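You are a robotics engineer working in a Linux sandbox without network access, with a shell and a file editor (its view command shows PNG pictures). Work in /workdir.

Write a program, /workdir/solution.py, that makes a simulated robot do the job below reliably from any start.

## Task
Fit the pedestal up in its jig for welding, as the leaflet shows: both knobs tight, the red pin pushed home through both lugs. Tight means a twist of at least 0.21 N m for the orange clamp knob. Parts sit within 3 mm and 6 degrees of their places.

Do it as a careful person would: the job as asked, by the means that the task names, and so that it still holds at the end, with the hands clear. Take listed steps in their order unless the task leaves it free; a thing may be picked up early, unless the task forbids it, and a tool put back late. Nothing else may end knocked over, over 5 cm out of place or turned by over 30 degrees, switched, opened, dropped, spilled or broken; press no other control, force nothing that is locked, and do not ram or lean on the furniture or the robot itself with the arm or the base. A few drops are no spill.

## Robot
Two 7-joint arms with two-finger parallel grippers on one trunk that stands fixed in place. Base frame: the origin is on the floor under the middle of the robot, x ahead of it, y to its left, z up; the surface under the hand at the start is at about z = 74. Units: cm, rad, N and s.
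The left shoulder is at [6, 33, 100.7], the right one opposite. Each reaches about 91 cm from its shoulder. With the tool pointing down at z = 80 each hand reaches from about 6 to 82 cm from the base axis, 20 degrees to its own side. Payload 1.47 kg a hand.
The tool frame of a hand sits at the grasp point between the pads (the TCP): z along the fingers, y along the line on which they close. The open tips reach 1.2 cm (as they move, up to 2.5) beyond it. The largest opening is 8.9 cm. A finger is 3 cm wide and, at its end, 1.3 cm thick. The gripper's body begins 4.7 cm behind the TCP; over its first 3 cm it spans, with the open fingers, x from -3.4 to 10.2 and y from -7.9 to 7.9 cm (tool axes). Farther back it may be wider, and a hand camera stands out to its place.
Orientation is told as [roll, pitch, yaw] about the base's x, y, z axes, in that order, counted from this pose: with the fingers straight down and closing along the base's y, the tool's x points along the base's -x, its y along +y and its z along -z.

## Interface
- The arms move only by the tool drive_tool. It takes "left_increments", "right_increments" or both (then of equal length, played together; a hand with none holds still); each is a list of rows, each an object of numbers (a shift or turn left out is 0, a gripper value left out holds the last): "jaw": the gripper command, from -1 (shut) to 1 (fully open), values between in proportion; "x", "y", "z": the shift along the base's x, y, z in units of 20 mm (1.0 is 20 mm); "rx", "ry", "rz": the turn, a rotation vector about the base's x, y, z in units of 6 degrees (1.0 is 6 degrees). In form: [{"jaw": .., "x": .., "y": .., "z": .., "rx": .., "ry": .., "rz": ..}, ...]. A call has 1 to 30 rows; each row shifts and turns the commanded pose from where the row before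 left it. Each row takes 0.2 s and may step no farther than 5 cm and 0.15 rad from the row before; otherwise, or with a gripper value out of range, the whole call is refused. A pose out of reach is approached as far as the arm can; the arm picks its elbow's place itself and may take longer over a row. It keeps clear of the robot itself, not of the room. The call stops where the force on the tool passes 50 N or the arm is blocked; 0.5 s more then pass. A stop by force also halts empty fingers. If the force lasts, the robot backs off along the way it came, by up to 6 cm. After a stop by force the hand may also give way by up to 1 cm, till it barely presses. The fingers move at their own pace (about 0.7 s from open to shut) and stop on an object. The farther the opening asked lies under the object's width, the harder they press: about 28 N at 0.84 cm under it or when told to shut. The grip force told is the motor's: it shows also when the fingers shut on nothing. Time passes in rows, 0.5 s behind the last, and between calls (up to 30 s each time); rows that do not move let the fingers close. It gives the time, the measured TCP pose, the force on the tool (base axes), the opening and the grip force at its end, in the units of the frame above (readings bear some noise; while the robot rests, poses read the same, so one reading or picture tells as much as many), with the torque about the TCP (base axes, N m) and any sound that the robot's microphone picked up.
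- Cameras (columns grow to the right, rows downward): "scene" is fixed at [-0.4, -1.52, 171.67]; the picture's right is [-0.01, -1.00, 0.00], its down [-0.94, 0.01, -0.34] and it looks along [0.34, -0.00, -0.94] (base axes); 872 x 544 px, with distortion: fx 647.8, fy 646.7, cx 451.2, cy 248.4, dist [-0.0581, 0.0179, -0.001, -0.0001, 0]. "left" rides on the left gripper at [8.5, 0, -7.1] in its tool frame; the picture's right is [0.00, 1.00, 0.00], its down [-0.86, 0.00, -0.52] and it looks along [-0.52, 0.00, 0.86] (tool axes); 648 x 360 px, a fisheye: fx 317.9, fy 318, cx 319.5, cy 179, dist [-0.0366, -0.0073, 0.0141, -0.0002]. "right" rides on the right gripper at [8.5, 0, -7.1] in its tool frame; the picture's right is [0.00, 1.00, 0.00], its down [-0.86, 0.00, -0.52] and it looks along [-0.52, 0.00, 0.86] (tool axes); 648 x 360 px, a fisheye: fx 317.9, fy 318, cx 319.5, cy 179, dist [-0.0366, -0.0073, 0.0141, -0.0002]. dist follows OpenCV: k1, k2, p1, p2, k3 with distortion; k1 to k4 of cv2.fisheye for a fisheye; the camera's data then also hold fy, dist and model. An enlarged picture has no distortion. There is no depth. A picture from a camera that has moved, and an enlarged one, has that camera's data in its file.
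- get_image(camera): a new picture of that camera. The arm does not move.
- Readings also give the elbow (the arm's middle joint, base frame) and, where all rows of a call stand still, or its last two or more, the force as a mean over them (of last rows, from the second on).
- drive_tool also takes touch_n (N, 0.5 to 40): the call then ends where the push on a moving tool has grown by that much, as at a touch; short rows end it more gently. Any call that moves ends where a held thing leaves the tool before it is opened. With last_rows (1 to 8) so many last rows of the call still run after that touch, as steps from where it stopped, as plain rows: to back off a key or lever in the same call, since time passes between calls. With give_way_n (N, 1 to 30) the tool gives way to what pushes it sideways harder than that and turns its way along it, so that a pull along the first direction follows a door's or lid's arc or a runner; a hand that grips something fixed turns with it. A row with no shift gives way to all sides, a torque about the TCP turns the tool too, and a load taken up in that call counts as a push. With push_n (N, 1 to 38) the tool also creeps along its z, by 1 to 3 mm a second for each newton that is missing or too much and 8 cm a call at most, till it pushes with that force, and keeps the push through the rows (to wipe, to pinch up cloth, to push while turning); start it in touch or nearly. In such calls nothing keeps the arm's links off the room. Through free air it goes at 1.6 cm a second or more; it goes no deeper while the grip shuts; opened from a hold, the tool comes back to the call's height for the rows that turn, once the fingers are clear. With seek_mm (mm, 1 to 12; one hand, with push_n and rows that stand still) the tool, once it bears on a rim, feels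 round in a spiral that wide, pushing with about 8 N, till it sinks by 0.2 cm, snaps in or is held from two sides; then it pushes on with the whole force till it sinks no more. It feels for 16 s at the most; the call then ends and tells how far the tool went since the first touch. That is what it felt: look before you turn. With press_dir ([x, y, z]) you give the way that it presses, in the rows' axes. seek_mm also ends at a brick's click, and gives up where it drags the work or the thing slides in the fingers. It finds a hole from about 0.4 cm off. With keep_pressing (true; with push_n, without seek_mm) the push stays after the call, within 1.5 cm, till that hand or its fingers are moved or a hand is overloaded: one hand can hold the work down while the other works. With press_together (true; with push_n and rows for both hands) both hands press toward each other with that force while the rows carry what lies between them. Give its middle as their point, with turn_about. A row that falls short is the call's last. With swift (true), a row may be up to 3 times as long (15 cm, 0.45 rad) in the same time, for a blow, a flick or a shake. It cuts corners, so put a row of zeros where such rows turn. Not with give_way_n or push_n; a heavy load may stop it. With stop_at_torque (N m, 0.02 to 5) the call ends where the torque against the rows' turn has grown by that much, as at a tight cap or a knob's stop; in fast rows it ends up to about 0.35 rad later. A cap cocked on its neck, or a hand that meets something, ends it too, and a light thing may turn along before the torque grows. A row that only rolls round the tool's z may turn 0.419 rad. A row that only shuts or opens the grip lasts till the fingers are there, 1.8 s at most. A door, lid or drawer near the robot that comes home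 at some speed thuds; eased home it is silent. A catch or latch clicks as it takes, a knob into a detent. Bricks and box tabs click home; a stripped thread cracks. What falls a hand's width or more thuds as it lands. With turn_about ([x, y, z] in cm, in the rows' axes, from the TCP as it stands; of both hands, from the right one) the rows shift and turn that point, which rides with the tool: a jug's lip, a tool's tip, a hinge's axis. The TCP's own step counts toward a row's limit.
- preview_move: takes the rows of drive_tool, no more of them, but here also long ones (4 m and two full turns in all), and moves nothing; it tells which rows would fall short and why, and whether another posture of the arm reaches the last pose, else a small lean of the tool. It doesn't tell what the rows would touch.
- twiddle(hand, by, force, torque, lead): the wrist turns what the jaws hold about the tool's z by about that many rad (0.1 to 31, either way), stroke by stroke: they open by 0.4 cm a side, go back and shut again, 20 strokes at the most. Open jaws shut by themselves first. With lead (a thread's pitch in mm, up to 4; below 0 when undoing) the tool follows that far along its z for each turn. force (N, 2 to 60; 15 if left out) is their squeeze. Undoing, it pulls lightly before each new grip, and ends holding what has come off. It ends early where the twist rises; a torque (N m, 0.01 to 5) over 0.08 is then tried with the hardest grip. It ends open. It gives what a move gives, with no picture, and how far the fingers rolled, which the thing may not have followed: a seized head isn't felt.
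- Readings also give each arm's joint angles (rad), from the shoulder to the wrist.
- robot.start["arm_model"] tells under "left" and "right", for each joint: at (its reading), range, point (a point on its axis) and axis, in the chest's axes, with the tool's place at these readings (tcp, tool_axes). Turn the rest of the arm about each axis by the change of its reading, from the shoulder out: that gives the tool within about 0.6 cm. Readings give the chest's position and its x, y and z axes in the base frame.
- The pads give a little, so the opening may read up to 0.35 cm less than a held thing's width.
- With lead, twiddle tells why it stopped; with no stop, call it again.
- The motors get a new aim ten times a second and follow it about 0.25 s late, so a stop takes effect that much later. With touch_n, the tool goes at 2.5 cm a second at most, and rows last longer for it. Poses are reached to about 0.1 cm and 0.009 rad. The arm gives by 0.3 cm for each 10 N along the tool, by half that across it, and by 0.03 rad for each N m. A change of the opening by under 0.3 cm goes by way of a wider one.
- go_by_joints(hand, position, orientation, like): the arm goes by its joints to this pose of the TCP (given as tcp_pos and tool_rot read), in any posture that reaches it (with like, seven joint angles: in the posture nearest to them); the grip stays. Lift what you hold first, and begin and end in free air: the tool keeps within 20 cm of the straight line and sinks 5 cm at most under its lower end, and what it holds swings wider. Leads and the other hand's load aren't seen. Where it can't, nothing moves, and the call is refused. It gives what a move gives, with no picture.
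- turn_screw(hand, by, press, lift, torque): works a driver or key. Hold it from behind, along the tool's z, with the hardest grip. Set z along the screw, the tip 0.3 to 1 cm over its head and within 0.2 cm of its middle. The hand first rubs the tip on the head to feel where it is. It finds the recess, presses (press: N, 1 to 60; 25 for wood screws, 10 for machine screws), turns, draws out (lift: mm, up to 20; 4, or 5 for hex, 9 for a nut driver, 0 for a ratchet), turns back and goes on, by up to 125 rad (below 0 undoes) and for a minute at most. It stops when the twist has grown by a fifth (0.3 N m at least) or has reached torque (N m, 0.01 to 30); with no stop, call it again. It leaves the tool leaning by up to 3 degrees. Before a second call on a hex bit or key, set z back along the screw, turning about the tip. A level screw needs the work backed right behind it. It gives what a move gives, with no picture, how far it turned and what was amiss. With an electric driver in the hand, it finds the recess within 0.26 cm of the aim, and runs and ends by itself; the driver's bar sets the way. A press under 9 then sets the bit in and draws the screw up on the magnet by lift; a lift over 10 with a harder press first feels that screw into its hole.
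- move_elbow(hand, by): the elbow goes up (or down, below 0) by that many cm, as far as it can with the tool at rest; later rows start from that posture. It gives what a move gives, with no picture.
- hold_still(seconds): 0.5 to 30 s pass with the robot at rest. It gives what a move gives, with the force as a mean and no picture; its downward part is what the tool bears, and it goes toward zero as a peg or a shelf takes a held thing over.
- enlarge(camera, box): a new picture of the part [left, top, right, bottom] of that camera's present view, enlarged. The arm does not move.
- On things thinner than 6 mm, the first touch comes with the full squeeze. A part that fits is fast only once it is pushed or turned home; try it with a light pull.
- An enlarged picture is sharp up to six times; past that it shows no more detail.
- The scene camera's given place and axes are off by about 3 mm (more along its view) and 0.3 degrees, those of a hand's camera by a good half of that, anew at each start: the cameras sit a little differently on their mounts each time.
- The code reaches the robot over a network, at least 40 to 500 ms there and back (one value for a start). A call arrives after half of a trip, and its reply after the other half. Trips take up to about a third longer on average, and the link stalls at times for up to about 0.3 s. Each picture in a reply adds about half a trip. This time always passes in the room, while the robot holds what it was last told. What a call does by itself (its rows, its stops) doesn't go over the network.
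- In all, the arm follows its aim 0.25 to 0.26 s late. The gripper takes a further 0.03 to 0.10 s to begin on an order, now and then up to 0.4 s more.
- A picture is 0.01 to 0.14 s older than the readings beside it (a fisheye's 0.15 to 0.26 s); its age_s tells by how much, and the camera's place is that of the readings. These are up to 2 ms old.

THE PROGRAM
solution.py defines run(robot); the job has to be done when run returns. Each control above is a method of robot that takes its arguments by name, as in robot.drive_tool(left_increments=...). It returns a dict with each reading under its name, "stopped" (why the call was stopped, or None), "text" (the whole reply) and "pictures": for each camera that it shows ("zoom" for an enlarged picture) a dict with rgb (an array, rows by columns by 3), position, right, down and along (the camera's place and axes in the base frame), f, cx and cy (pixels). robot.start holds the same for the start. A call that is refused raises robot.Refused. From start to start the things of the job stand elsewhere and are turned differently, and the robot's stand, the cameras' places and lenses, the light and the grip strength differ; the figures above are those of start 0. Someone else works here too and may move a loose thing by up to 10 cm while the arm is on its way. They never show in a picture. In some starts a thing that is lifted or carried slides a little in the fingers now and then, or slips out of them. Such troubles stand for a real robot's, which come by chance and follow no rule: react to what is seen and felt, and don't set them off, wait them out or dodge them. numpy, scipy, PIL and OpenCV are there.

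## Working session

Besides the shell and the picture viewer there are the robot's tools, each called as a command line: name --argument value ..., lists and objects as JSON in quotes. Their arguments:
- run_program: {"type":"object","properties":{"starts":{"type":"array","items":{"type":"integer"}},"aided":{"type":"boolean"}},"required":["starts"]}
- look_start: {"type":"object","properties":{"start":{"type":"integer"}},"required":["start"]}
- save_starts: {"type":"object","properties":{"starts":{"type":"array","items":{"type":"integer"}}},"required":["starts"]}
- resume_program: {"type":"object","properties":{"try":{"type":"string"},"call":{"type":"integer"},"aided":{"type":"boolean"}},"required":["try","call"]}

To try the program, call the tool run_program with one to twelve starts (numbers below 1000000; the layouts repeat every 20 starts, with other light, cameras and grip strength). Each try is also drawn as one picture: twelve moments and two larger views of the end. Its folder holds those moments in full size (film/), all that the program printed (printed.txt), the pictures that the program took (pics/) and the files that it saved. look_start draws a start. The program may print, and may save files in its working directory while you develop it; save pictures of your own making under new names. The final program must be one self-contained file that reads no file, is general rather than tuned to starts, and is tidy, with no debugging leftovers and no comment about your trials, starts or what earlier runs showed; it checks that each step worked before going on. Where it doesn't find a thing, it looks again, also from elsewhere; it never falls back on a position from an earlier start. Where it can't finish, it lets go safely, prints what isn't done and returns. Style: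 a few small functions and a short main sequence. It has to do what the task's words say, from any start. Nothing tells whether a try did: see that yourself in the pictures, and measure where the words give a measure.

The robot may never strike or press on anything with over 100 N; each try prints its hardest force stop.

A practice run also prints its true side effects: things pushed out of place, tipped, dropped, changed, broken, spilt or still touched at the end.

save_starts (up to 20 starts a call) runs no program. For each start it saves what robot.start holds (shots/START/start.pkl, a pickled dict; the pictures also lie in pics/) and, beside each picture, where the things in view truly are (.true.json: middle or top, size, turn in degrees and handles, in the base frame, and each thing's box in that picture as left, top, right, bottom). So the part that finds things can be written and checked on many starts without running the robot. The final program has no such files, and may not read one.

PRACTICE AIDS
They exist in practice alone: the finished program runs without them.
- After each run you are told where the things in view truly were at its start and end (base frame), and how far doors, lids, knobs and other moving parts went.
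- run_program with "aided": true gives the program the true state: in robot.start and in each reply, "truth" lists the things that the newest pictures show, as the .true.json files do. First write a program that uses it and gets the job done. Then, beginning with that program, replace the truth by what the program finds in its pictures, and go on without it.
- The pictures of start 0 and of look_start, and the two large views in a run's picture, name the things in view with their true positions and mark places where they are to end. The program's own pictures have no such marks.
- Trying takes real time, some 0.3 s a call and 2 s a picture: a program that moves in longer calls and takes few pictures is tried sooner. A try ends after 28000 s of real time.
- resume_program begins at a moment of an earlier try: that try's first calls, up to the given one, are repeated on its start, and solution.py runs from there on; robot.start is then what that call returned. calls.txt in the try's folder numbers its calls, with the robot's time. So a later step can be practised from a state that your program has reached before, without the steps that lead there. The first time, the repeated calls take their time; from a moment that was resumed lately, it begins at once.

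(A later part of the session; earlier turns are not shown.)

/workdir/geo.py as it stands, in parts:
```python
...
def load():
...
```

run_program --starts '[313,314,315,316,317,318,319,320,321,322,323,324]'

```text
start 313: the program ran to its end; ended at 1386 s after 590 calls; force stops 0; side effects: none; picture: runs/047_start313/film.png
truly, at the start (base frame, cm): long foot plate middle [42.7, 15.2, 75.2], turned 57.0 degrees; short top plate middle [56.7, -1.4, 75.2], turned 97.0 degrees; long web middle [62.5, 3.0, 77.5], turned -90.0 degrees; cross rib middle [62.5, -18.5, 76.9], turned -90.0 degrees; eye lug middle [62.5, -29.0, 76.8], turned -90.0 degrees; long web middle [62.5, -9.0, 77.5], turned -90.0 degrees; cross rib middle [62.5, -23.5, 76.9], turned -90.0 degrees; eye lug middle [62.5, -34.0, 76.8], turned -90.0 degrees; red gauge pin middle [50.4, -42.0, 76.4], turned 0.0 degrees; orange clamp knob middle [62.2, -46.8, 75.6], turned 13.0 degrees; orange clamp knob middle [48.2, -33.1, 75.6], turned -78.0 degrees; blue plug middle [49.3, 30.2, 74.8], turned 0.0 degrees; pedestal leaflet middle [81.8, -19.9, 87.3], turned -81.0 degrees; red plug middle [44.9, 30.8, 74.8], turned 0.0 degrees; white plug middle [40.5, 29.9, 74.8], turned 0.0 degrees; yellow plug middle [53.7, 32.2, 74.8], turned 0.0 degrees
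truly, at the end (base frame, cm): long foot plate middle [47.0, -18.0, 76.7], turned 90.0 degrees; short top plate middle [47.0, -17.9, 82.3], turned 90.0 degrees; long web middle [45.6, -17.9, 79.5], turned -90.0 degrees; cross rib middle [47.0, -14.6, 79.5], turned -90.0 degrees; eye lug middle [47.0, -20.2, 84.5], turned -90.0 degrees; long web middle [48.4, -17.9, 79.5], turned -90.0 degrees; cross rib middle [47.0, -21.4, 79.5], turned -90.0 degrees; eye lug middle [47.0, -15.6, 84.5], turned -90.0 degrees; red gauge pin middle [47.0, -18.5, 85.1], turned 0.0 degrees; orange clamp knob middle [47.0, -10.0, 78.6], turned -54.0 degrees; orange clamp knob middle [47.0, -26.0, 78.6], turned 155.0 degrees; green plug middle [36.1, 32.8, 74.8], turned 0.0 degrees; red plug middle [44.9, 30.8, 74.8], turned 0.0 degrees; white plug middle [40.5, 29.9, 74.8], turned 0.0 degrees; blue plug middle [49.3, 30.2, 74.8], turned 0.0 degrees; yellow plug middle [53.7, 32.2, 74.8], turned 0.0 degrees

start 314: the program ran to its end; ended at 1478 s after 635 calls; force stops 0; side effects: none; picture: runs/047_start314/film.png
truly, at the start (base frame, cm): long foot plate middle [35.3, 13.8, 75.4], turned 72.0 degrees; short top plate middle [57.5, 16.8, 74.3], turned -89.0 degrees; long web middle [57.5, 3.0, 77.5], turned -90.0 degrees; cross rib middle [57.5, -18.5, 76.9], turned -90.0 degrees; eye lug middle [57.5, -29.0, 76.8], turned -90.0 degrees; long web middle [57.5, -9.0, 77.5], turned -90.0 degrees; cross rib middle [57.5, -23.5, 76.9], turned -90.0 degrees; eye lug middle [57.5, -34.0, 76.8], turned -90.0 degrees; red gauge pin middle [45.4, -42.0, 76.4], turned 0.0 degrees; orange clamp knob middle [61.5, -41.5, 75.6], turned -65.0 degrees; orange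 clamp knob middle [38.4, -32.1, 75.6], turned -80.0 degrees; white plug middle [35.5, 29.8, 74.8], turned 0.0 degrees; blue plug middle [44.3, 30.1, 74.8], turned 0.0 degrees; red plug middle [39.9, 30.7, 74.8], turned 0.0 degrees; yellow plug middle [48.7, 32.1, 74.8], turned 0.0 degrees; green plug middle [31.1, 32.7, 74.8], turned 0.0 degrees
truly, at the end (base frame, cm): long foot plate middle [42.0, -18.0, 76.7], turned 90.0 degrees; short top plate middle [42.0, -18.0, 82.3], turned -90.0 degrees; long web middle [40.6, -18.0, 79.5], turned 90.0 degrees; cross rib middle [42.0, -14.6, 79.5], turned -90.0 degrees; eye lug middle [42.0, -20.2, 84.5], turned -90.0 degrees; long web middle [43.4, -18.0, 79.5], turned -90.0 degrees; cross rib middle [42.0, -21.4, 79.5], turned -90.0 degrees; eye lug middle [42.0, -15.6, 84.5], turned -90.0 degrees; red gauge pin middle [42.0, -18.6, 85.2], turned 1.0 degrees; orange clamp knob middle [42.0, -10.0, 78.6], turned -163.0 degrees; orange clamp knob middle [42.0, -26.0, 78.6], turned -176.0 degrees; yellow plug middle [48.7, 32.1, 74.8], turned 0.0 degrees; red plug middle [39.9, 30.7, 74.8], turned 0.0 degrees; blue plug middle [44.3, 30.1, 74.8], turned 0.0 degrees; green plug middle [31.1, 32.7, 74.8], turned 0.0 degrees; white plug middle [35.5, 29.8, 74.8], turned 0.0 degrees

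start 315: the program ran to its end; ended at 1405 s after 605 calls; force stops 0; side effects: none; picture: runs/047_start315/film.png
truly, at the start (base frame, cm): long foot plate middle [27.6, 17.1, 75.2], turned -91.0 degrees; short top plate middle [24.3, -0.6, 74.3], turned -91.0 degrees; long web middle [52.5, 18.0, 77.5], turned -90.0 degrees; cross rib middle [52.5, -3.5, 76.9], turned -90.0 degrees; eye lug middle [52.5, -14.0, 76.8], turned -90.0 degrees; long web middle [52.5, 6.0, 77.5], turned -90.0 degrees; cross rib middle [52.5, -8.5, 76.9], turned -90.0 degrees; eye lug middle [52.5, -19.0, 76.8], turned -90.0 degrees; red gauge pin middle [40.4, -27.0, 76.4], turned 0.0 degrees; orange clamp knob middle [27.4, -23.8, 75.6], turned -83.0 degrees; orange clamp knob middle [43.8, -6.7, 75.6], turned -165.0 degrees; pedestal leaflet middle [70.4, -13.8, 87.3], turned -90.0 degrees; blue plug middle [39.3, 45.1, 74.8], turned 0.0 degrees; red plug middle [34.9, 45.7, 74.8], turned 0.0 degrees; yellow plug middle [43.7, 47.1, 74.8], turned 0.0 degrees; white plug middle [30.5, 44.8, 74.8], turned 0.0 degrees
truly, at the end (base frame, cm): long foot plate middle [37.0, -3.0, 76.7], turned -90.0 degrees; short top plate middle [37.0, -2.9, 82.3], turned 90.0 degrees; long web middle [35.6, -3.0, 79.5], turned -89.0 degrees; cross rib middle [37.0, 0.5, 79.5], turned -90.0 degrees; eye lug middle [37.0, -5.2, 84.5], turned -90.0 degrees; long web middle [38.4, -2.9, 79.5], turned 91.0 degrees; cross rib middle [37.0, -6.4, 79.5], turned -89.0 degrees; eye lug middle [37.0, -0.6, 84.5], turned -89.0 degrees; red gauge pin middle [37.0, -3.5, 85.1], turned 1.0 degrees; orange clamp knob middle [37.0, 5.0, 78.6], turned 57.0 degrees; orange clamp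 knob middle [37.0, -11.0, 78.6], turned -166.0 degrees; yellow plug middle [43.7, 47.1, 74.8], turned 0.0 degrees; blue plug middle [39.3, 45.1, 74.8], turned 0.0 degrees; red plug middle [34.9, 45.7, 74.8], turned 0.0 degrees; white plug middle [30.5, 44.8, 74.8], turned 0.0 degrees; green plug middle [26.1, 47.7, 74.8], turned 0.0 degrees

start 316: the program ran to its end; ended at 1460 s after 705 calls; force stops 0; side effects: none; picture: runs/047_start316/film.png
truly, at the start (base frame, cm): long foot plate middle [36.1, -17.3, 75.6], turned -15.0 degrees; short top plate middle [30.8, 15.8, 74.5], turned 0.0 degrees; long web middle [57.5, 3.0, 77.5], turned -90.0 degrees; cross rib middle [57.5, -18.5, 76.9], turned -90.0 degrees; eye lug middle [57.5, -29.0, 76.8], turned -90.0 degrees; long web middle [57.5, -9.0, 77.5], turned -90.0 degrees; cross rib middle [57.5, -23.5, 76.9], turned -90.0 degrees; eye lug middle [57.5, -34.0, 76.8], turned -90.0 degrees; red gauge pin middle [45.4, -42.0, 76.4], turned 0.0 degrees; orange clamp knob middle [35.0, -35.8, 75.6], turned 43.0 degrees; orange clamp knob middle [52.7, -43.1, 75.6], turned -113.0 degrees; pedestal leaflet middle [73.8, -11.3, 87.3], turned -86.0 degrees; blue plug middle [44.3, 30.1, 74.8], turned 0.0 degrees; red plug middle [39.9, 30.7, 74.8], turned 0.0 degrees; white plug middle [35.5, 29.8, 74.8], turned 0.0 degrees; yellow plug middle [48.7, 32.1, 74.8], turned 0.0 degrees
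truly, at the end (base frame, cm): long foot plate middle [42.0, -18.0, 76.7], turned 90.0 degrees; short top plate middle [42.0, -17.9, 82.3], turned 90.0 degrees; long web middle [40.6, -17.9, 79.5], turned -90.0 degrees; cross rib middle [42.0, -14.5, 79.5], turned -90.0 degrees; eye lug middle [42.0, -20.2, 84.5], turned -90.0 degrees; long web middle [43.4, -17.9, 79.5], turned -90.0 degrees; cross rib middle [42.0, -21.4, 79.5], turned -90.0 degrees; eye lug middle [42.0, -15.6, 84.5], turned -90.0 degrees; red gauge pin middle [42.0, -18.7, 85.1], turned 1.0 degrees; orange clamp knob middle [42.0, -26.0, 78.6], turned -99.0 degrees; orange clamp knob middle [42.0, -10.0, 78.6], turned 139.0 degrees; yellow plug middle [48.7, 32.1, 74.8], turned 0.0 degrees; red plug middle [39.9, 30.7, 74.8], turned 0.0 degrees; blue plug middle [44.3, 30.1, 74.8], turned 0.0 degrees; green plug middle [31.1, 32.7, 74.8], turned 0.0 degrees; white plug middle [35.5, 29.8, 74.8], turned 0.0 degrees

start 317: the program ran to its end; ended at 1385 s after 559 calls; force stops 0; side effects: none; picture: runs/047_start317/film.png
truly, at the start (base frame, cm): long foot plate middle [33.8, 11.2, 75.6], turned -64.0 degrees; short top plate middle [51.1, 18.5, 75.1], turned -103.0 degrees; long web middle [57.5, 8.0, 77.5], turned -90.0 degrees; cross rib middle [57.5, -13.5, 76.9], turned -90.0 degrees; eye lug middle [57.5, -24.0, 76.8], turned -90.0 degrees; long web middle [57.5, -4.0, 77.5], turned -90.0 degrees; cross rib middle [57.5, -18.5, 76.9], turned -90.0 degrees; eye lug middle [57.5, -29.0, 76.8], turned -90.0 degrees; red gauge pin middle [45.4, -37.0, 76.4], turned 0.0 degrees; orange clamp knob middle [28.9, -14.7, 75.6], turned -23.0 degrees; orange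 clamp knob middle [37.2, -34.7, 75.6], turned 95.0 degrees; pedestal leaflet middle [78.1, -13.2, 87.3], turned -87.0 degrees; blue plug middle [44.3, 35.1, 74.8], turned 0.0 degrees; yellow plug middle [48.7, 37.1, 74.8], turned 0.0 degrees; red plug middle [39.9, 35.7, 74.8], turned 0.0 degrees
truly, at the end (base frame, cm): long foot plate middle [42.0, -13.0, 76.7], turned 90.0 degrees; short top plate middle [42.0, -12.9, 82.3], turned -90.0 degrees; long web middle [40.6, -12.9, 79.5], turned -91.0 degrees; cross rib middle [42.0, -9.5, 79.5], turned -89.0 degrees; eye lug middle [42.0, -15.2, 84.5], turned -90.0 degrees; long web middle [43.4, -12.9, 79.5], turned -90.0 degrees; cross rib middle [42.0, -16.3, 79.5], turned -90.0 degrees; eye lug middle [42.0, -10.6, 84.5], turned -89.0 degrees; red gauge pin middle [42.0, -13.5, 85.2], turned 1.0 degrees; orange clamp knob middle [42.0, -5.0, 78.6], turned -98.0 degrees; orange clamp knob middle [42.0, -21.0, 78.6], turned -54.0 degrees; red plug middle [39.9, 35.7, 74.8], turned 0.0 degrees; yellow plug middle [48.7, 37.1, 74.8], turned 0.0 degrees; blue plug middle [44.3, 35.1, 74.8], turned 0.0 degrees; green plug middle [31.1, 37.7, 74.8], turned 0.0 degrees; white plug middle [35.5, 34.8, 74.8], turned 0.0 degrees

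start 318: the program ran to its end; ended at 1705 s after 682 calls; force stops 0; side effects: none; picture: runs/047_start318/film.png
truly, at the start (base frame, cm): long foot plate middle [48.3, -25.4, 75.4], turned -84.0 degrees; short top plate middle [43.9, 10.4, 75.7], turned -169.0 degrees; long web middle [57.5, 3.0, 77.5], turned -90.0 degrees; cross rib middle [57.5, -18.5, 76.9], turned -90.0 degrees; eye lug middle [57.5, -29.0, 76.8], turned -90.0 degrees; long web middle [57.5, -9.0, 77.5], turned -90.0 degrees; cross rib middle [57.5, -23.5, 76.9], turned -90.0 degrees; eye lug middle [57.5, -34.0, 76.8], turned -90.0 degrees; red gauge pin middle [45.4, -42.0, 76.4], turned 0.0 degrees; orange clamp knob middle [30.1, -13.3, 75.6], turned -175.0 degrees; orange clamp knob middle [62.4, -40.9, 75.6], turned -145.0 degrees
truly, at the end (base frame, cm): long foot plate middle [42.0, -18.0, 76.7], turned 90.0 degrees; short top plate middle [42.0, -18.0, 82.3], turned -90.0 degrees; long web middle [40.6, -18.0, 79.5], turned -90.0 degrees; cross rib middle [42.0, -14.6, 79.5], turned 90.0 degrees; eye lug middle [42.0, -20.3, 84.5], turned -90.0 degrees; long web middle [43.4, -18.0, 79.5], turned -90.0 degrees; cross rib middle [42.0, -21.4, 79.5], turned -90.0 degrees; eye lug middle [42.0, -15.7, 84.5], turned -90.0 degrees; red gauge pin middle [42.0, -18.6, 85.1], turned 0.0 degrees; orange clamp knob middle [42.0, -26.0, 78.6], turned 127.0 degrees; orange clamp knob middle [42.0, -10.0, 78.6], turned 93.0 degrees; yellow plug middle [48.7, 32.1, 74.8], turned 0.0 degrees; red plug middle [39.9, 30.7, 74.8], turned 0.0 degrees; blue plug middle [44.3, 30.1, 74.8], turned 0.0 degrees; green plug middle [31.1, 32.7, 74.8], turned 0.0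 degrees; white plug middle [35.5, 29.8, 74.8], turned 0.0 degrees

start 319: the program ran to its end; ended at 1492 s after 589 calls; force stops 0; side effects: none; picture: runs/047_start319/film.png
truly, at the start (base frame, cm): long foot plate middle [39.0, 3.7, 75.3], turned 75.0 degrees; short top plate middle [51.2, 6.1, 75.4], turned 65.0 degrees; long web middle [62.5, 8.0, 77.5], turned -90.0 degrees; cross rib middle [62.5, -13.5, 76.9], turned -90.0 degrees; eye lug middle [62.5, -24.0, 76.8], turned -90.0 degrees; long web middle [62.5, -4.0, 77.5], turned -90.0 degrees; cross rib middle [62.5, -18.5, 76.9], turned -90.0 degrees; eye lug middle [62.5, -29.0, 76.8], turned -90.0 degrees; red gauge pin middle [50.4, -37.0, 76.4], turned 0.0 degrees; orange clamp knob middle [57.8, -37.0, 75.6], turned -179.0 degrees; orange clamp knob middle [35.4, -22.7, 75.6], turned 25.0 degrees; pedestal leaflet middle [85.0, -5.5, 87.3], turned -94.0 degrees; blue plug middle [49.3, 35.2, 74.8], turned 0.0 degrees; yellow plug middle [53.7, 37.2, 74.8], turned 0.0 degrees; red plug middle [44.9, 35.8, 74.8], turned 0.0 degrees; white plug middle [40.5, 34.9, 74.8], turned 0.0 degrees
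truly, at the end (base frame, cm): long foot plate middle [47.0, -13.0, 76.7], turned 90.0 degrees; short top plate middle [47.0, -13.0, 82.3], turned -90.0 degrees; long web middle [45.6, -13.0, 79.5], turned -90.0 degrees; cross rib middle [47.0, -9.6, 79.5], turned -90.0 degrees; eye lug middle [47.0, -15.3, 84.5], turned 90.0 degrees; long web middle [48.4, -13.0, 79.5], turned -90.0 degrees; cross rib middle [47.0, -16.4, 79.5], turned -90.0 degrees; eye lug middle [47.0, -10.7, 84.5], turned -90.0 degrees; red gauge pin middle [47.0, -13.6, 85.1], turned 0.0 degrees; orange clamp knob middle [47.0, -5.0, 78.6], turned 57.0 degrees; orange clamp knob middle [47.0, -21.0, 78.6], turned -138.0 degrees; green plug middle [36.1, 37.8, 74.8], turned 0.0 degrees; red plug middle [44.9, 35.8, 74.8], turned 0.0 degrees; white plug middle [40.5, 34.9, 74.8], turned 0.0 degrees; blue plug middle [49.3, 35.2, 74.8], turned 0.0 degrees; yellow plug middle [53.7, 37.2, 74.8], turned 0.0 degrees

start 320: the program ran to its end; ended at 1431 s after 624 calls; force stops 0; side effects: none; picture: runs/047_start320/film.png
truly, at the start (base frame, cm): long foot plate middle [26.6, 17.5, 75.0], turned 113.0 degrees; short top plate middle [41.4, 25.8, 75.7], turned -94.0 degrees; long web middle [52.5, 18.0, 77.5], turned -90.0 degrees; cross rib middle [52.5, -3.5, 76.9], turned -90.0 degrees; eye lug middle [52.5, -14.0, 76.8], turned -90.0 degrees; long web middle [52.5, 6.0, 77.5], turned -90.0 degrees; cross rib middle [52.5, -8.5, 76.9], turned -90.0 degrees; eye lug middle [52.5, -19.0, 76.8], turned -90.0 degrees; red gauge pin middle [40.4, -27.0, 76.4], turned 0.0 degrees; orange clamp knob middle [43.2, -35.7, 75.6], turned -47.0 degrees; orange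 clamp knob middle [61.3, -19.9, 75.6], turned 80.0 degrees; pedestal leaflet middle [68.6, 5.0, 87.3], turned -91.0 degrees
truly, at the end (base frame, cm): long foot plate middle [37.0, -3.0, 76.7], turned -90.0 degrees; short top plate middle [37.0, -3.0, 82.3], turned -90.0 degrees; long web middle [35.6, -3.0, 79.5], turned -91.0 degrees; cross rib middle [37.0, 0.4, 79.5], turned -90.0 degrees; eye lug middle [37.0, -5.3, 84.5], turned -90.0 degrees; long web middle [38.4, -3.0, 79.5], turned 89.0 degrees; cross rib middle [36.9, -6.4, 79.5], turned -90.0 degrees; eye lug middle [37.0, -0.7, 84.5], turned -90.0 degrees; red gauge pin middle [37.0, -3.7, 85.1], turned 0.0 degrees; orange clamp knob middle [37.0, -11.0, 78.6], turned 178.0 degrees; orange clamp knob middle [37.0, 5.0, 78.6], turned -9.0 degrees; yellow plug middle [43.7, 47.1, 74.8], turned 0.0 degrees; blue plug middle [39.3, 45.1, 74.8], turned 0.0 degrees; red plug middle [34.9, 45.7, 74.8], turned 0.0 degrees; white plug middle [30.5, 44.8, 74.8], turned 0.0 degrees; green plug middle [26.1, 47.7, 74.8], turned 0.0 degrees

start 321: the program ran to its end; ended at 1406 s after 674 calls; force stops 0; side effects: none; picture: runs/047_start321/film.png
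truly, at the start (base frame, cm): long foot plate middle [33.4, 6.6, 75.5], turned -106.0 degrees; short top plate middle [48.4, -4.7, 75.3], turned 101.0 degrees; long web middle [57.5, 3.0, 77.5], turned -90.0 degrees; cross rib middle [57.5, -18.5, 76.9], turned -90.0 degrees; eye lug middle [57.5, -29.0, 76.8], turned -90.0 degrees; long web middle [57.5, -9.0, 77.5], turned -90.0 degrees; cross rib middle [57.5, -23.5, 76.9], turned -90.0 degrees; eye lug middle [57.5, -34.0, 76.8], turned -90.0 degrees; red gauge pin middle [45.4, -42.0, 76.4], turned 0.0 degrees; orange clamp knob middle [58.2, -43.2, 75.6], turned 165.0 degrees; orange clamp knob middle [38.6, -55.8, 75.6], turned -165.0 degrees
truly, at the end (base frame, cm): long foot plate middle [42.0, -18.0, 76.7], turned -90.0 degrees; short top plate middle [42.1, -17.9, 82.3], turned 90.0 degrees; long web middle [40.6, -17.9, 79.5], turned -90.0 degrees; cross rib middle [42.1, -14.6, 79.5], turned 90.0 degrees; eye lug middle [42.1, -20.2, 84.5], turned -90.0 degrees; long web middle [43.4, -17.9, 79.5], turned -90.0 degrees; cross rib middle [42.1, -21.4, 79.5], turned -90.0 degrees; eye lug middle [42.0, -15.6, 84.5], turned -89.0 degrees; red gauge pin middle [42.0, -18.5, 85.1], turned 0.0 degrees; orange clamp knob middle [42.0, -26.0, 78.6], turned 9.0 degrees; orange clamp knob middle [42.0, -10.0, 78.6], turned 34.0 degrees; yellow plug middle [48.7, 32.2, 74.8], turned 0.0 degrees; red plug middle [39.9, 30.8, 74.8], turned 0.0 degrees; blue plug middle [44.3, 30.2, 74.8], turned 0.0 degrees; green plug middle [31.1, 32.8, 74.8], turned 0.0 degrees; white plug middle [35.5, 29.9, 74.8], turned 0.0 degrees

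start 322: the program ran to its end; ended at 1501 s after 578 calls; force stops 0; side effects: none; picture: runs/047_start322/film.png
truly, at the start (base frame, cm): long foot plate middle [39.6, 5.6, 75.3], turned -15.0 degrees; short top plate middle [27.2, -6.8, 74.3], turned -86.0 degrees; long web middle [52.5, 8.0, 77.5], turned -90.0 degrees; cross rib middle [52.5, -13.5, 76.9], turned -90.0 degrees; eye lug middle [52.5, -24.0, 76.8], turned -90.0 degrees; long web middle [52.5, -4.0, 77.5], turned -90.0 degrees; cross rib middle [52.5, -18.5, 76.9], turned -90.0 degrees; eye lug middle [52.5, -29.0, 76.8], turned -90.0 degrees; red gauge pin middle [40.4, -37.0, 76.4], turned 0.0 degrees; orange clamp knob middle [22.0, -22.6, 75.6], turned 101.0 degrees; orange clamp knob middle [31.4, -42.1, 75.6], turned 156.0 degrees; pedestal leaflet middle [71.3, -8.3, 87.3], turned -93.0 degrees
truly, at the end (base frame, cm): long foot plate middle [37.0, -13.0, 76.7], turned 90.0 degrees; short top plate middle [37.0, -12.9, 82.3], turned -90.0 degrees; long web middle [35.6, -13.0, 79.5], turned -90.0 degrees; cross rib middle [37.0, -9.5, 79.5], turned -90.0 degrees; eye lug middle [37.0, -15.2, 84.5], turned 90.0 degrees; long web middle [38.4, -13.0, 79.5], turned -90.0 degrees; cross rib middle [37.0, -16.4, 79.5], turned -90.0 degrees; eye lug middle [37.0, -10.6, 84.5], turned -90.0 degrees; red gauge pin middle [37.0, -13.6, 85.1], turned 1.0 degrees; orange clamp knob middle [37.0, -21.0, 78.6], turned 90.0 degrees; orange clamp knob middle [37.0, -5.0, 78.6], turned -45.0 degrees; yellow plug middle [43.7, 37.2, 74.8], turned 0.0 degrees; blue plug middle [39.3, 35.2, 74.8], turned 0.0 degrees; red plug middle [34.9, 35.8, 74.8], turned 0.0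 degrees; white plug middle [30.5, 34.9, 74.8], turned 0.0 degrees; green plug middle [26.1, 37.8, 74.8], turned 0.0 degrees

start 323: the program ran to its end; ended at 1447 s after 564 calls; force stops 0; side effects: none; picture: runs/047_start323/film.png
truly, at the start (base frame, cm): long foot plate middle [39.1, 5.3, 75.7], turned 102.0 degrees; short top plate middle [53.0, 14.3, 75.1], turned -40.0 degrees; long web middle [62.5, 3.0, 77.5], turned -90.0 degrees; cross rib middle [62.5, -18.5, 76.9], turned -90.0 degrees; eye lug middle [62.5, -29.0, 76.8], turned -90.0 degrees; long web middle [62.5, -9.0, 77.5], turned -90.0 degrees; cross rib middle [62.5, -23.5, 76.9], turned -90.0 degrees; eye lug middle [62.5, -34.0, 76.8], turned -90.0 degrees; red gauge pin middle [50.4, -42.0, 76.4], turned 0.0 degrees; orange clamp knob middle [38.1, -22.3, 75.6], turned 36.0 degrees; orange clamp knob middle [36.1, -32.0, 75.6], turned 136.0 degrees; blue plug middle [49.3, 30.2, 74.8], turned 0.0 degrees; white plug middle [40.5, 29.9, 74.8], turned 0.0 degrees; red plug middle [44.9, 30.8, 74.8], turned 0.0 degrees; yellow plug middle [53.7, 32.2, 74.8], turned 0.0 degrees; green plug middle [36.1, 32.8, 74.8], turned 0.0 degrees
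truly, at the end (base frame, cm): long foot plate middle [47.0, -18.0, 76.7], turned -90.0 degrees; short top plate middle [47.0, -17.9, 82.3], turned 90.0 degrees; long web middle [45.6, -18.0, 79.5], turned -90.0 degrees; cross rib middle [47.0, -14.6, 79.5], turned -90.0 degrees; eye lug middle [47.1, -20.2, 84.5], turned -90.0 degrees; long web middle [48.4, -18.0, 79.5], turned -90.0 degrees; cross rib middle [47.0, -21.4, 79.5], turned -90.0 degrees; eye lug middle [47.0, -15.6, 84.5], turned -90.0 degrees; red gauge pin middle [47.0, -18.6, 85.1], turned 1.0 degrees; orange clamp knob middle [47.0, -26.0, 78.6], turned -116.0 degrees; orange clamp knob middle [47.0, -10.0, 78.6], turned 22.0 degrees; green plug middle [36.1, 32.8, 74.8], turned 0.0 degrees; red plug middle [44.9, 30.8, 74.8], turned 0.0 degrees; white plug middle [40.5, 29.9, 74.8], turned 0.0 degrees; blue plug middle [49.3, 30.2, 74.8], turned 0.0 degrees; yellow plug middle [53.7, 32.2, 74.8], turned 0.0 degrees

start 324: the program ran to its end; ended at 1209 s after 542 calls; force stops 0; side effects: none; picture: runs/047_start324/film.png
truly, at the start (base frame, cm): long foot plate middle [39.6, 12.6, 75.7], turned -81.0 degrees; short top plate middle [53.5, 16.9, 75.4], turned -31.0 degrees; long web middle [62.5, 8.0, 77.5], turned -90.0 degrees; cross rib middle [62.5, -13.5, 76.9], turned -90.0 degrees; eye lug middle [62.5, -24.0, 76.8], turned -90.0 degrees; long web middle [62.5, -4.0, 77.5], turned -90.0 degrees; cross rib middle [62.5, -18.5, 76.9], turned -90.0 degrees; eye lug middle [62.5, -29.0, 76.8], turned -90.0 degrees; red gauge pin middle [50.4, -37.0, 76.4], turned 0.0 degrees; orange clamp knob middle [38.3, -2.0, 75.6], turned -64.0 degrees; orange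 clamp knob middle [49.3, -27.9, 75.6], turned 86.0 degrees; blue plug middle [49.3, 35.1, 74.8], turned 0.0 degrees; white plug middle [40.5, 34.8, 74.8], turned 0.0 degrees; red plug middle [44.9, 35.7, 74.8], turned 0.0 degrees; yellow plug middle [53.7, 37.1, 74.8], turned 0.0 degrees; pedestal leaflet middle [82.3, -15.0, 87.3], turned -97.0 degrees
truly, at the end (base frame, cm): long foot plate middle [47.0, -13.0, 76.7], turned 90.0 degrees; short top plate middle [47.0, -12.9, 82.3], turned -90.0 degrees; long web middle [45.6, -13.0, 79.5], turned -90.0 degrees; cross rib middle [47.0, -9.5, 79.5], turned -90.0 degrees; eye lug middle [47.0, -15.2, 84.5], turned 90.0 degrees; long web middle [48.4, -13.0, 79.5], turned 90.0 degrees; cross rib middle [47.0, -16.3, 79.5], turned -90.0 degrees; eye lug middle [47.0, -10.6, 84.5], turned -90.0 degrees; red gauge pin middle [47.0, -13.6, 85.1], turned 0.0 degrees; orange clamp knob middle [47.0, -5.0, 78.6], turned 168.0 degrees; orange clamp knob middle [47.0, -21.0, 78.6], turned -29.0 degrees; green plug middle [36.1, 37.7, 74.8], turned 0.0 degrees; red plug middle [44.9, 35.7, 74.8], turned 0.0 degrees; white plug middle [40.5, 34.8, 74.8], turned 0.0 degrees; blue plug middle [49.3, 35.1, 74.8], turned 0.0 degrees; yellow plug middle [53.7, 37.1, 74.8], turned 0.0 degrees
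```

```bash
cd /workdir && cp solution.py my/final_047.py && for s in $(seq 313 324); do echo "== $s: $(cat runs/047_start$s/printed.txt | head -5)"; done; ls runs/047_start318; head -5 runs/047_start318/calls.txt; grep -c . runs/047_start318/calls.txt; for s in $(seq 313 324); do echo "$s $(grep -c twiddle runs/047_start$s/calls.txt)"; done
```

```text
== 313: 
== 314: 
== 315: 
== 316: 
== 317: 
== 318: 
== 319: 
== 320: 
== 321: 
== 322: 
== 323: 
== 324: 
calls.txt
film
film.png
pics
printed.txt
solution.py
1 3.3 s go_by_joints
2 7.3 s go_by_joints
3 11.1 s go_by_joints
4 12.5 s hold_still
5 12.9 s enlarge
682
313 6
314 6
315 6
316 6
317 6
318 6
319 6
320 6
321 6
322 6
323 6
324 6
```

View /workdir/runs/047_start318/film.png

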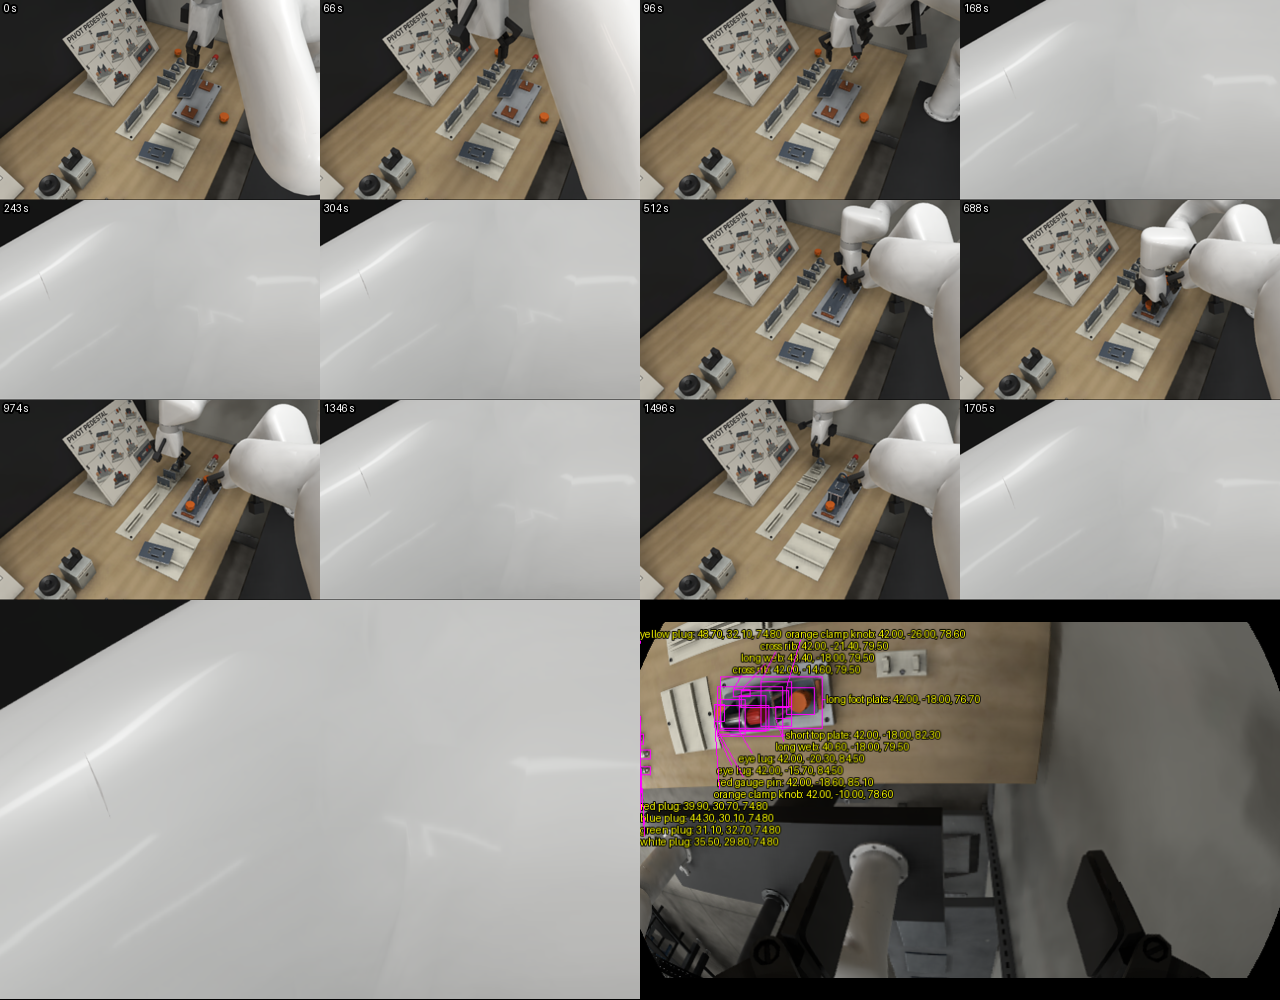

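```bash
cd /workdir && grep -n -i "trial\|start [0-9]\|earlier run\|debug\|TODO\|XXX\|truth\|pickle\|imwrite\|imread\|np.load\|np.save" solution.py; grep -n "print(" solution.py; grep -n "^import\|^from" solution.py; python3 -m pyflakes solution.py 2>&1 | head; sed -n '/^def fit_part/,$p' solution.py
```

```text
2020:        print(f"Stopped: {trouble}. Not fitted: {', '.join(kind for kind, _ in still_to_fit(cell))}.")
2:import contextlib
3:import functools
4:import heapq
5:import itertools
6:import math
7:from collections import Counter, namedtuple
9:import cv2
10:import numpy as np
python3.13: No module named pyflakes
def fit_part(cell, kind, place):
    seat = seat_for(cell, kind, place)
    part = min(cell.loose(kind) or [search(cell, kind)], key=lambda thing: math.dist(thing.middle(), seat[:3, 3]))
    arm, views = examine(cell, part, seat)
    if leans_in_slot(cell, part, seat):
        set_upright(cell, arm, part, seat)
        arm, views = examine(cell, part, seat)
    engaged = sits(cell, part, seat, LEFT_OUT.get(kind, 0))
    if kind == "knob" or not engaged:
        arm = pick_up(cell, part, seat, views)
        if not engaged:
            insert(cell, arm, seat)
        if kind == "knob":
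            tighten(arm)
            part.pose = seat
        release(arm)
        measure_placed(cell, arm, part)
    if kind == "pin":
        press_pin(cell, arm, part, seat)
    if not sits(cell, part, seat):
        raise Trouble(f"the {kind} does not sit in its place")
    part.pose, part.place = part.alike(seat), place


def inspect(cell):
    """Checks the pedestal from the top down, as far as a layer that holds. Parts out of place count as loose again."""
    middle = transform(cell.jig.pose, (0, 0, 4))
    views = [go_and_look(cell, arm, middle, 12, arm.side * heading, slant, 30.0) for arm in cell.arms
             for heading, slant in ((-0.7, 0.85), (-2.3, 0.6))]
    for kind in reversed(ENGAGEMENT):
        layer = [part for part in cell.fitted() if part.kind == kind]
        for part in layer:
            seen = fit(part, views, 0.3, (0.4, 0.4, 0.4, 0.05, 0.05, 0.05), cell.things)
            if seen < SEEN - 0.1 or not sits(cell, part, seat_for(cell, kind, part.place)):
                part.place = None
        if any(part.place is not None for part in layer):
            return


def free_hands(cell):
    """Puts back what is held, and draws the hands away from whatever they are near."""
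    for arm in sorted(cell.arms, key=lambda arm: arm.load is not None):
        if arm.load:
            put_back(cell, arm)
        elif not passes(cell, arm, arm.pose):
            release(arm)
    for arm in cell.arms:
        if not (route(cell, arm, parking(cell, arm)) or park(cell, cell.other(arm)) and park(cell, arm)):
            back_away(cell, arm)


def still_to_fit(cell):
    return [(kind, place) for kind, place in PLACES if not any(part.place is place for part in cell.things)]


def assemble(cell):
    """Fits the parts in the leaflet's order, and takes stock after each setback and at the end."""
    setback, tries = None, Counter()
    while tries[len(cell.fitted())] < MAX_TRIES:
        tries[len(cell.fitted())] += 1
        try:
            if setback:
                free_hands(cell)
            if isinstance(setback, Lost):
                find_again(cell, setback.part)
            if not cell.fitted():
                clear_jig(cell)
            elif setback:
                inspect(cell)
            while still_to_fit(cell):
                fit_part(cell, *still_to_fit(cell)[0])
            inspect(cell)
            if not still_to_fit(cell):
                return
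            setback = None
        except Trouble as trouble:
            setback = trouble
    raise setback or Trouble("parts do not stay in their places")


def run(robot):
    cell = Cell(robot)
    try:
        survey(cell)
        assemble(cell)
    except (Trouble, robot.Refused) as trouble:
        print(f"Stopped: {trouble}. Not fitted: {', '.join(kind for kind, _ in still_to_fit(cell))}.")
    with contextlib.suppress(Trouble, robot.Refused):
        free_hands(cell)
    for arm in cell.arms:
        with contextlib.suppress(Trouble, robot.Refused):
            park(cell, arm)
```

```bash
cd /workdir && for s in $(seq 313 324); do echo "$s: $(awk '{print $4}' runs/047_start$s/calls.txt | sort | uniq -c | tr '\n' ' ' | tr -s ' ')"; done; ls runs/047_start318/pics | head -20; ls runs/047_start318/pics | wc -l; cat t48.py | head -40
```

```text
313:  158 drive_tool 147 enlarge 116 go_by_joints 163 hold_still 6 twiddle 
314:  159 drive_tool 163 enlarge 129 go_by_joints 178 hold_still 6 twiddle 
315:  156 drive_tool 154 enlarge 120 go_by_joints 169 hold_still 6 twiddle 
316:  217 drive_tool 148 enlarge 102 go_by_joints 232 hold_still 6 twiddle 
317:  151 drive_tool 140 enlarge 107 go_by_joints 155 hold_still 6 twiddle 
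318:  172 drive_tool 173 enlarge 143 go_by_joints 188 hold_still 6 twiddle 
319:  152 drive_tool 151 enlarge 113 go_by_joints 167 hold_still 6 twiddle 
320:  170 drive_tool 155 enlarge 122 go_by_joints 171 hold_still 6 twiddle 
321:  181 drive_tool 167 enlarge 137 go_by_joints 183 hold_still 6 twiddle 
322:  160 drive_tool 142 enlarge 106 go_by_joints 160 hold_still 6 twiddle 
323:  153 drive_tool 140 enlarge 108 go_by_joints 157 hold_still 6 twiddle 
324:  142 drive_tool 140 enlarge 99 go_by_joints 155 hold_still 6 twiddle 
000_left.json
000_left.png
000_right.json
000_right.png
000_scene.json
000_scene.png
006_zoom.json
006_zoom.png
010_zoom.json
010_zoom.png
014_zoom.json
014_zoom.png
018_zoom.json
018_zoom.png
022_zoom.json
022_zoom.png
026_zoom.json
026_zoom.png
030_zoom.json
030_zoom.png
352
from off import *
import json
D='runs/044_start308/pics/'
start=pickle.load(open('shots/308/start.pkl','rb'))
mounts=[np.eye(4),np.eye(4)]
def view(n,k):
    p=json.load(open(D+f'{n:03d}_zoom.json')); p['rgb']=cv2.imread(D+f'{n:03d}_zoom.png')[...,::-1].copy(); return View(p,mounts[k])
for i in range(14):
    st=pickle.load(open(f'runs/036_start128/state_{i:02d}.pkl','rb'))
    if sum(d['place'] is not None for d in st['things'])==4: break
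T=[unpack(d) for d in st['things']]; jig=[t for t in T if t.kind=='jig'][0]
ns=[28,32,36,39,43,48,54,57,61,64]
V=[view(n,int(i>=5)) for i,n in enumerate(ns)]
fit(jig,V,.4,sliding(jig.pose),[jig])
for r in (.5,.2): calibrate(jig,V,mounts,r)
print(jig.pose[:3,3],support(jig,V,[jig]),[offset(np.eye(4),m) for m in mounts])
web=[t for t in T if t.kind=='web' and t.place is None][0]
web.pose=jig.pose@PLACES[4][1]; print(web.middle())
VI=[view(n,k) for n,k in ((305,0),(308,0),(311,1),(315,1))]; web.pose=web.pose@turn(X,.14)
for t in T:
    if t.place is not None: print(t.kind,fit(t,VI,.3,(.4,.4,.4,.05,.05,.05),T),t.middle())
web.pose=jig.pose@PLACES[4][1]
pickle.dump(dict(things=[dict(d,pose=t.pose) for d,t in zip(st['things'],T)],mounts=mounts,start=start,index=5,corner=st['corner']),open('my/st308.pkl','wb'))
```

```bash
cd /workdir && sed -n '/^def tighten/,/^def /p' solution.py; sed -n '/^def go_and_look/,/^def /p' solution.py; cat runs/047_start318/pics/006_zoom.json; cat > /tmp/c.py <<'E'
import json,glob,numpy as np,os
J={313:(47,-18),314:(42,-18),315:(37,-3),316:(42,-18),317:(42,-13),318:(42,-18),319:(47,-13),320:(37,-3),321:(42,-18),322:(37,-13),323:(47,-18),324:(47,-13)}
for s,(x,y) in J.items():
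    out=[]
    calls=[l.split() for l in open(f'runs/047_start{s}/calls.txt')]
    for f in sorted(glob.glob(f'runs/047_start{s}/pics/*_zoom.json')):
        p=json.load(open(f)); n=int(os.path.basename(f)[:3])
        pos=np.array(p['position']); d=np.array([x,y,79.])-pos
        r=np.linalg.norm(d); a=np.degrees(np.arccos(d@np.array(p['along'])/r))
        if abs(r-30)<1.2 and a<3: out.append(n)
    print(s,out)
E
python3 /tmp/c.py
```

```text
def tighten(arm):
    arm.load = None
    for _ in range(5):
        reply = arm.call("twiddle", hand=arm.hand, by=31.0, force=15.0, torque=TIGHT_TORQUE, lead=PITCH_MM)
        arm.aim = arm.pose
        if "twist" in (reply["stopped"] or ""):
            return
    raise Trouble("the knob does not get tight")


def measure_placed(cell, arm, part):
def go_and_look(cell, arm, point, radius, heading, slant=0.5, distance=26.0):
    for each in (arm, cell.other(arm)):
        if go_to_view(cell, each, point, heading, slant, distance):
            return cell.look(each, point, radius)
    raise Trouble("no camera has a view of the place")


# ---------------------------------------------------------------- finding things

CHART_RADIUS, CHART_SCALE, PATCH, DIRECTIONS = 32, 4, 32, 12
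# The colours by which a thing is told, for its first prisms in their order.
COLOURS = {**dict.fromkeys(SHAPES, ["steel"]), **dict.fromkeys(("jig", "rack", "tray"), ["pale"]),
           "knob": ["orange"], "pin": ["red", "pale"]}
TWO_FOLD = ("jig", "foot plate", "top plate")
ATTITUDES = {"knob": UPRIGHT + LYING + [DOWN], "pin": LYING}
RACK_SLOTS = [*[("web", shift(x, 0, BASE_Z + TAB) @ STANDING) for x in (4.65, 16.65)],
              *[("rib", shift(x, 0, BASE_Z) @ ACROSS) for x in (-4.85, -9.85)],
              *[("lug", shift(x, 0, BASE_Z + TAB) @ ACROSS) for x in (-15.35, -20.35)]]
Match = namedtuple("Match", "score thing")
DOUBTFUL, POSSIBLE, FOUND, LIKELY, CERTAIN = 0.2, 0.4, 0.45, 0.52, 0.6


def windows(layers):
{"position": [44.09, 33.14, 119.06], "right": [1.0, 0.0019, -0.0008], "down": [0.002, -0.8809, 0.4733], "along": [0.0002, -0.4733, -0.8809], "f": 465.8, "cx": 325.1, "cy": 432.4, "age_s": 0.187}313 []
314 []
315 []
316 []
317 []
318 []
319 []
320 []
321 []
322 []
323 []
324 []/tmp/c.py:9: RuntimeWarning: invalid value encountered in arccos
  r=np.linalg.norm(d); a=np.degrees(np.arccos(d@np.array(p['along'])/r))
```

```bash
cd /workdir && sed -n '/^def go_to_view/,/^def /p' solution.py; cat > /tmp/c.py <<'E'
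import json,glob,numpy as np,os
J={313:(47,-18),314:(42,-18),315:(37,-3),316:(42,-18),317:(42,-13),318:(42,-18),319:(47,-13),320:(37,-3),321:(42,-18),322:(37,-13),323:(47,-18),324:(47,-13)}
for s,(x,y) in J.items():
    P=[]
    for f in sorted(glob.glob(f'runs/047_start{s}/pics/*_zoom.json')):
        p=json.load(open(f)); n=int(os.path.basename(f)[:3])
        P.append((n,np.array(p['position']),p['f']))
    last=P[-4:]
    print(s,'final views',[(n,np.round(p-(x,y,0)).tolist()) for n,p,f in last])
    print('    same views at',[[n for n,p,f in P if np.linalg.norm(p-q)<1.0] for _,q,_ in last])
E
python3 /tmp/c.py
```

```text
def go_to_view(cell, arm, point, heading, slant, distance, other_busy=False):
    """Goes to the free viewpoint that is most like the one asked for. False if there is none."""
    variants = itertools.product(spread(0.25, 12), (0, 7, 14))
    for change, farther in sorted(variants, key=lambda variant: abs(variant[0]) + variant[1] / 9):
        pose = viewpoint(arm, point, heading + change, slant, distance + farther)
        if (cell.posture(arm, pose) is not None and passes(cell, arm, pose)
                and (mismatch(arm.pose, pose) < 1 or try_travel(cell, arm, pose, other_busy))):
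            return True
    return False


def go_and_look(cell, arm, point, radius, heading, slant=0.5, distance=26.0):
313 final views [(622, [-17.0, -14.0, 100.0]), (625, [11.0, -12.0, 105.0]), (628, [-17.0, 15.0, 100.0]), (632, [11.0, 13.0, 105.0])]
    same views at [[622], [625], [628], [632]]
314 final views [(667, [-17.0, -14.0, 100.0]), (670, [11.0, -13.0, 105.0]), (673, [-17.0, 15.0, 100.0]), (677, [11.0, 13.0, 105.0])]
    same views at [[325, 667], [329, 670], [333, 673], [336, 677]]
315 final views [(636, [-17.0, -14.0, 100.0]), (639, [11.0, -13.0, 105.0]), (642, [-17.0, 14.0, 100.0]), (647, [11.0, 13.0, 105.0])]
    same views at [[423, 636], [426, 639], [429, 642], [434, 647]]
316 final views [(738, [-17.0, -15.0, 100.0]), (741, [11.0, -13.0, 105.0]), (744, [-17.0, 15.0, 100.0]), (748, [11.0, 13.0, 105.0])]
    same views at [[738], [741], [744], [748]]
317 final views [(592, [-17.0, -14.0, 100.0]), (595, [11.0, -13.0, 105.0]), (598, [-17.0, 15.0, 100.0]), (603, [11.0, 13.0, 105.0])]
    same views at [[592], [595], [598], [603]]
318 final views [(722, [-17.0, -15.0, 100.0]), (725, [11.0, -13.0, 105.0]), (728, [-17.0, 15.0, 100.0]), (732, [11.0, 13.0, 105.0])]
    same views at [[142, 415, 508, 722], [146, 418, 511, 725], [149, 421, 514, 728], [154, 425, 518, 732]]
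319 final views [(623, [-17.0, -14.0, 100.0]), (626, [11.0, -13.0, 105.0]), (629, [-17.0, 15.0, 100.0]), (633, [11.0, 13.0, 105.0])]
    same views at [[407, 623], [404, 411, 626], [414, 629], [418, 633]]
320 final views [(656, [-17.0, -14.0, 100.0]), (659, [11.0, -13.0, 105.0]), (662, [-17.0, 15.0, 100.0]), (666, [11.0, 13.0, 105.0])]
    same views at [[521, 656], [524, 659], [527, 662], [531, 666]]
321 final views [(709, [-17.0, -14.0, 100.0]), (712, [11.0, -12.0, 105.0]), (715, [-17.0, 15.0, 100.0]), (719, [11.0, 13.0, 105.0])]
    same views at [[406, 507, 709], [409, 510, 712], [412, 513, 715], [416, 517, 719]]
322 final views [(614, [-17.0, -14.0, 100.0]), (617, [11.0, -13.0, 105.0]), (620, [-17.0, 15.0, 100.0]), (624, [11.0, 13.0, 105.0])]
    same views at [[614], [617], [620], [624]]
323 final views [(597, [-17.0, -14.0, 100.0]), (600, [11.0, -12.0, 105.0]), (603, [-17.0, 15.0, 100.0]), (607, [11.0, 13.0, 105.0])]
    same views at [[597], [600], [603], [607]]
324 final views [(569, [-17.0, -14.0, 100.0]), (572, [11.0, -13.0, 105.0]), (575, [-17.0, 15.0, 100.0]), (580, [11.0, 13.0, 105.0])]
    same views at [[569], [572], [575], [580]]
```

```bash
cd /workdir && cat > /tmp/m.py <<'E'
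import glob,os,cv2,numpy as np,sys
E=[(314,325),(315,423),(318,142),(318,415),(318,508),(319,407),(320,521),(321,406),(321,507)]
def row(s,n,k=9):
    F=[f for f in sorted(glob.glob(f'runs/047_start{s}/pics/*_zoom.png'))]
    i=[int(os.path.basename(f)[:3]) for f in F].index(n)
    R=[]
    for f in F[i-k+1:i+1]:
        im=cv2.imread(f); h,w=im.shape[:2]; sc=215/max(h,w); im=cv2.resize(im,None,fx=sc,fy=sc,interpolation=cv2.INTER_AREA)
        c=np.zeros((215,215,3),np.uint8); c[:im.shape[0],:im.shape[1]]=im[:215,:215]
        cv2.putText(c,f'{s}:{os.path.basename(f)[:3]}',(2,14),0,.5,(0,255,255),1); R.append(c)
    return np.hstack(R)
cv2.imwrite('my/setbacks_047a.png',np.vstack([row(*e) for e in E[:5]]))
cv2.imwrite('my/setbacks_047b.png',np.vstack([row(*e) for e in E[5:]]))
E
python3 /tmp/m.py
```

```text
(no output)
```

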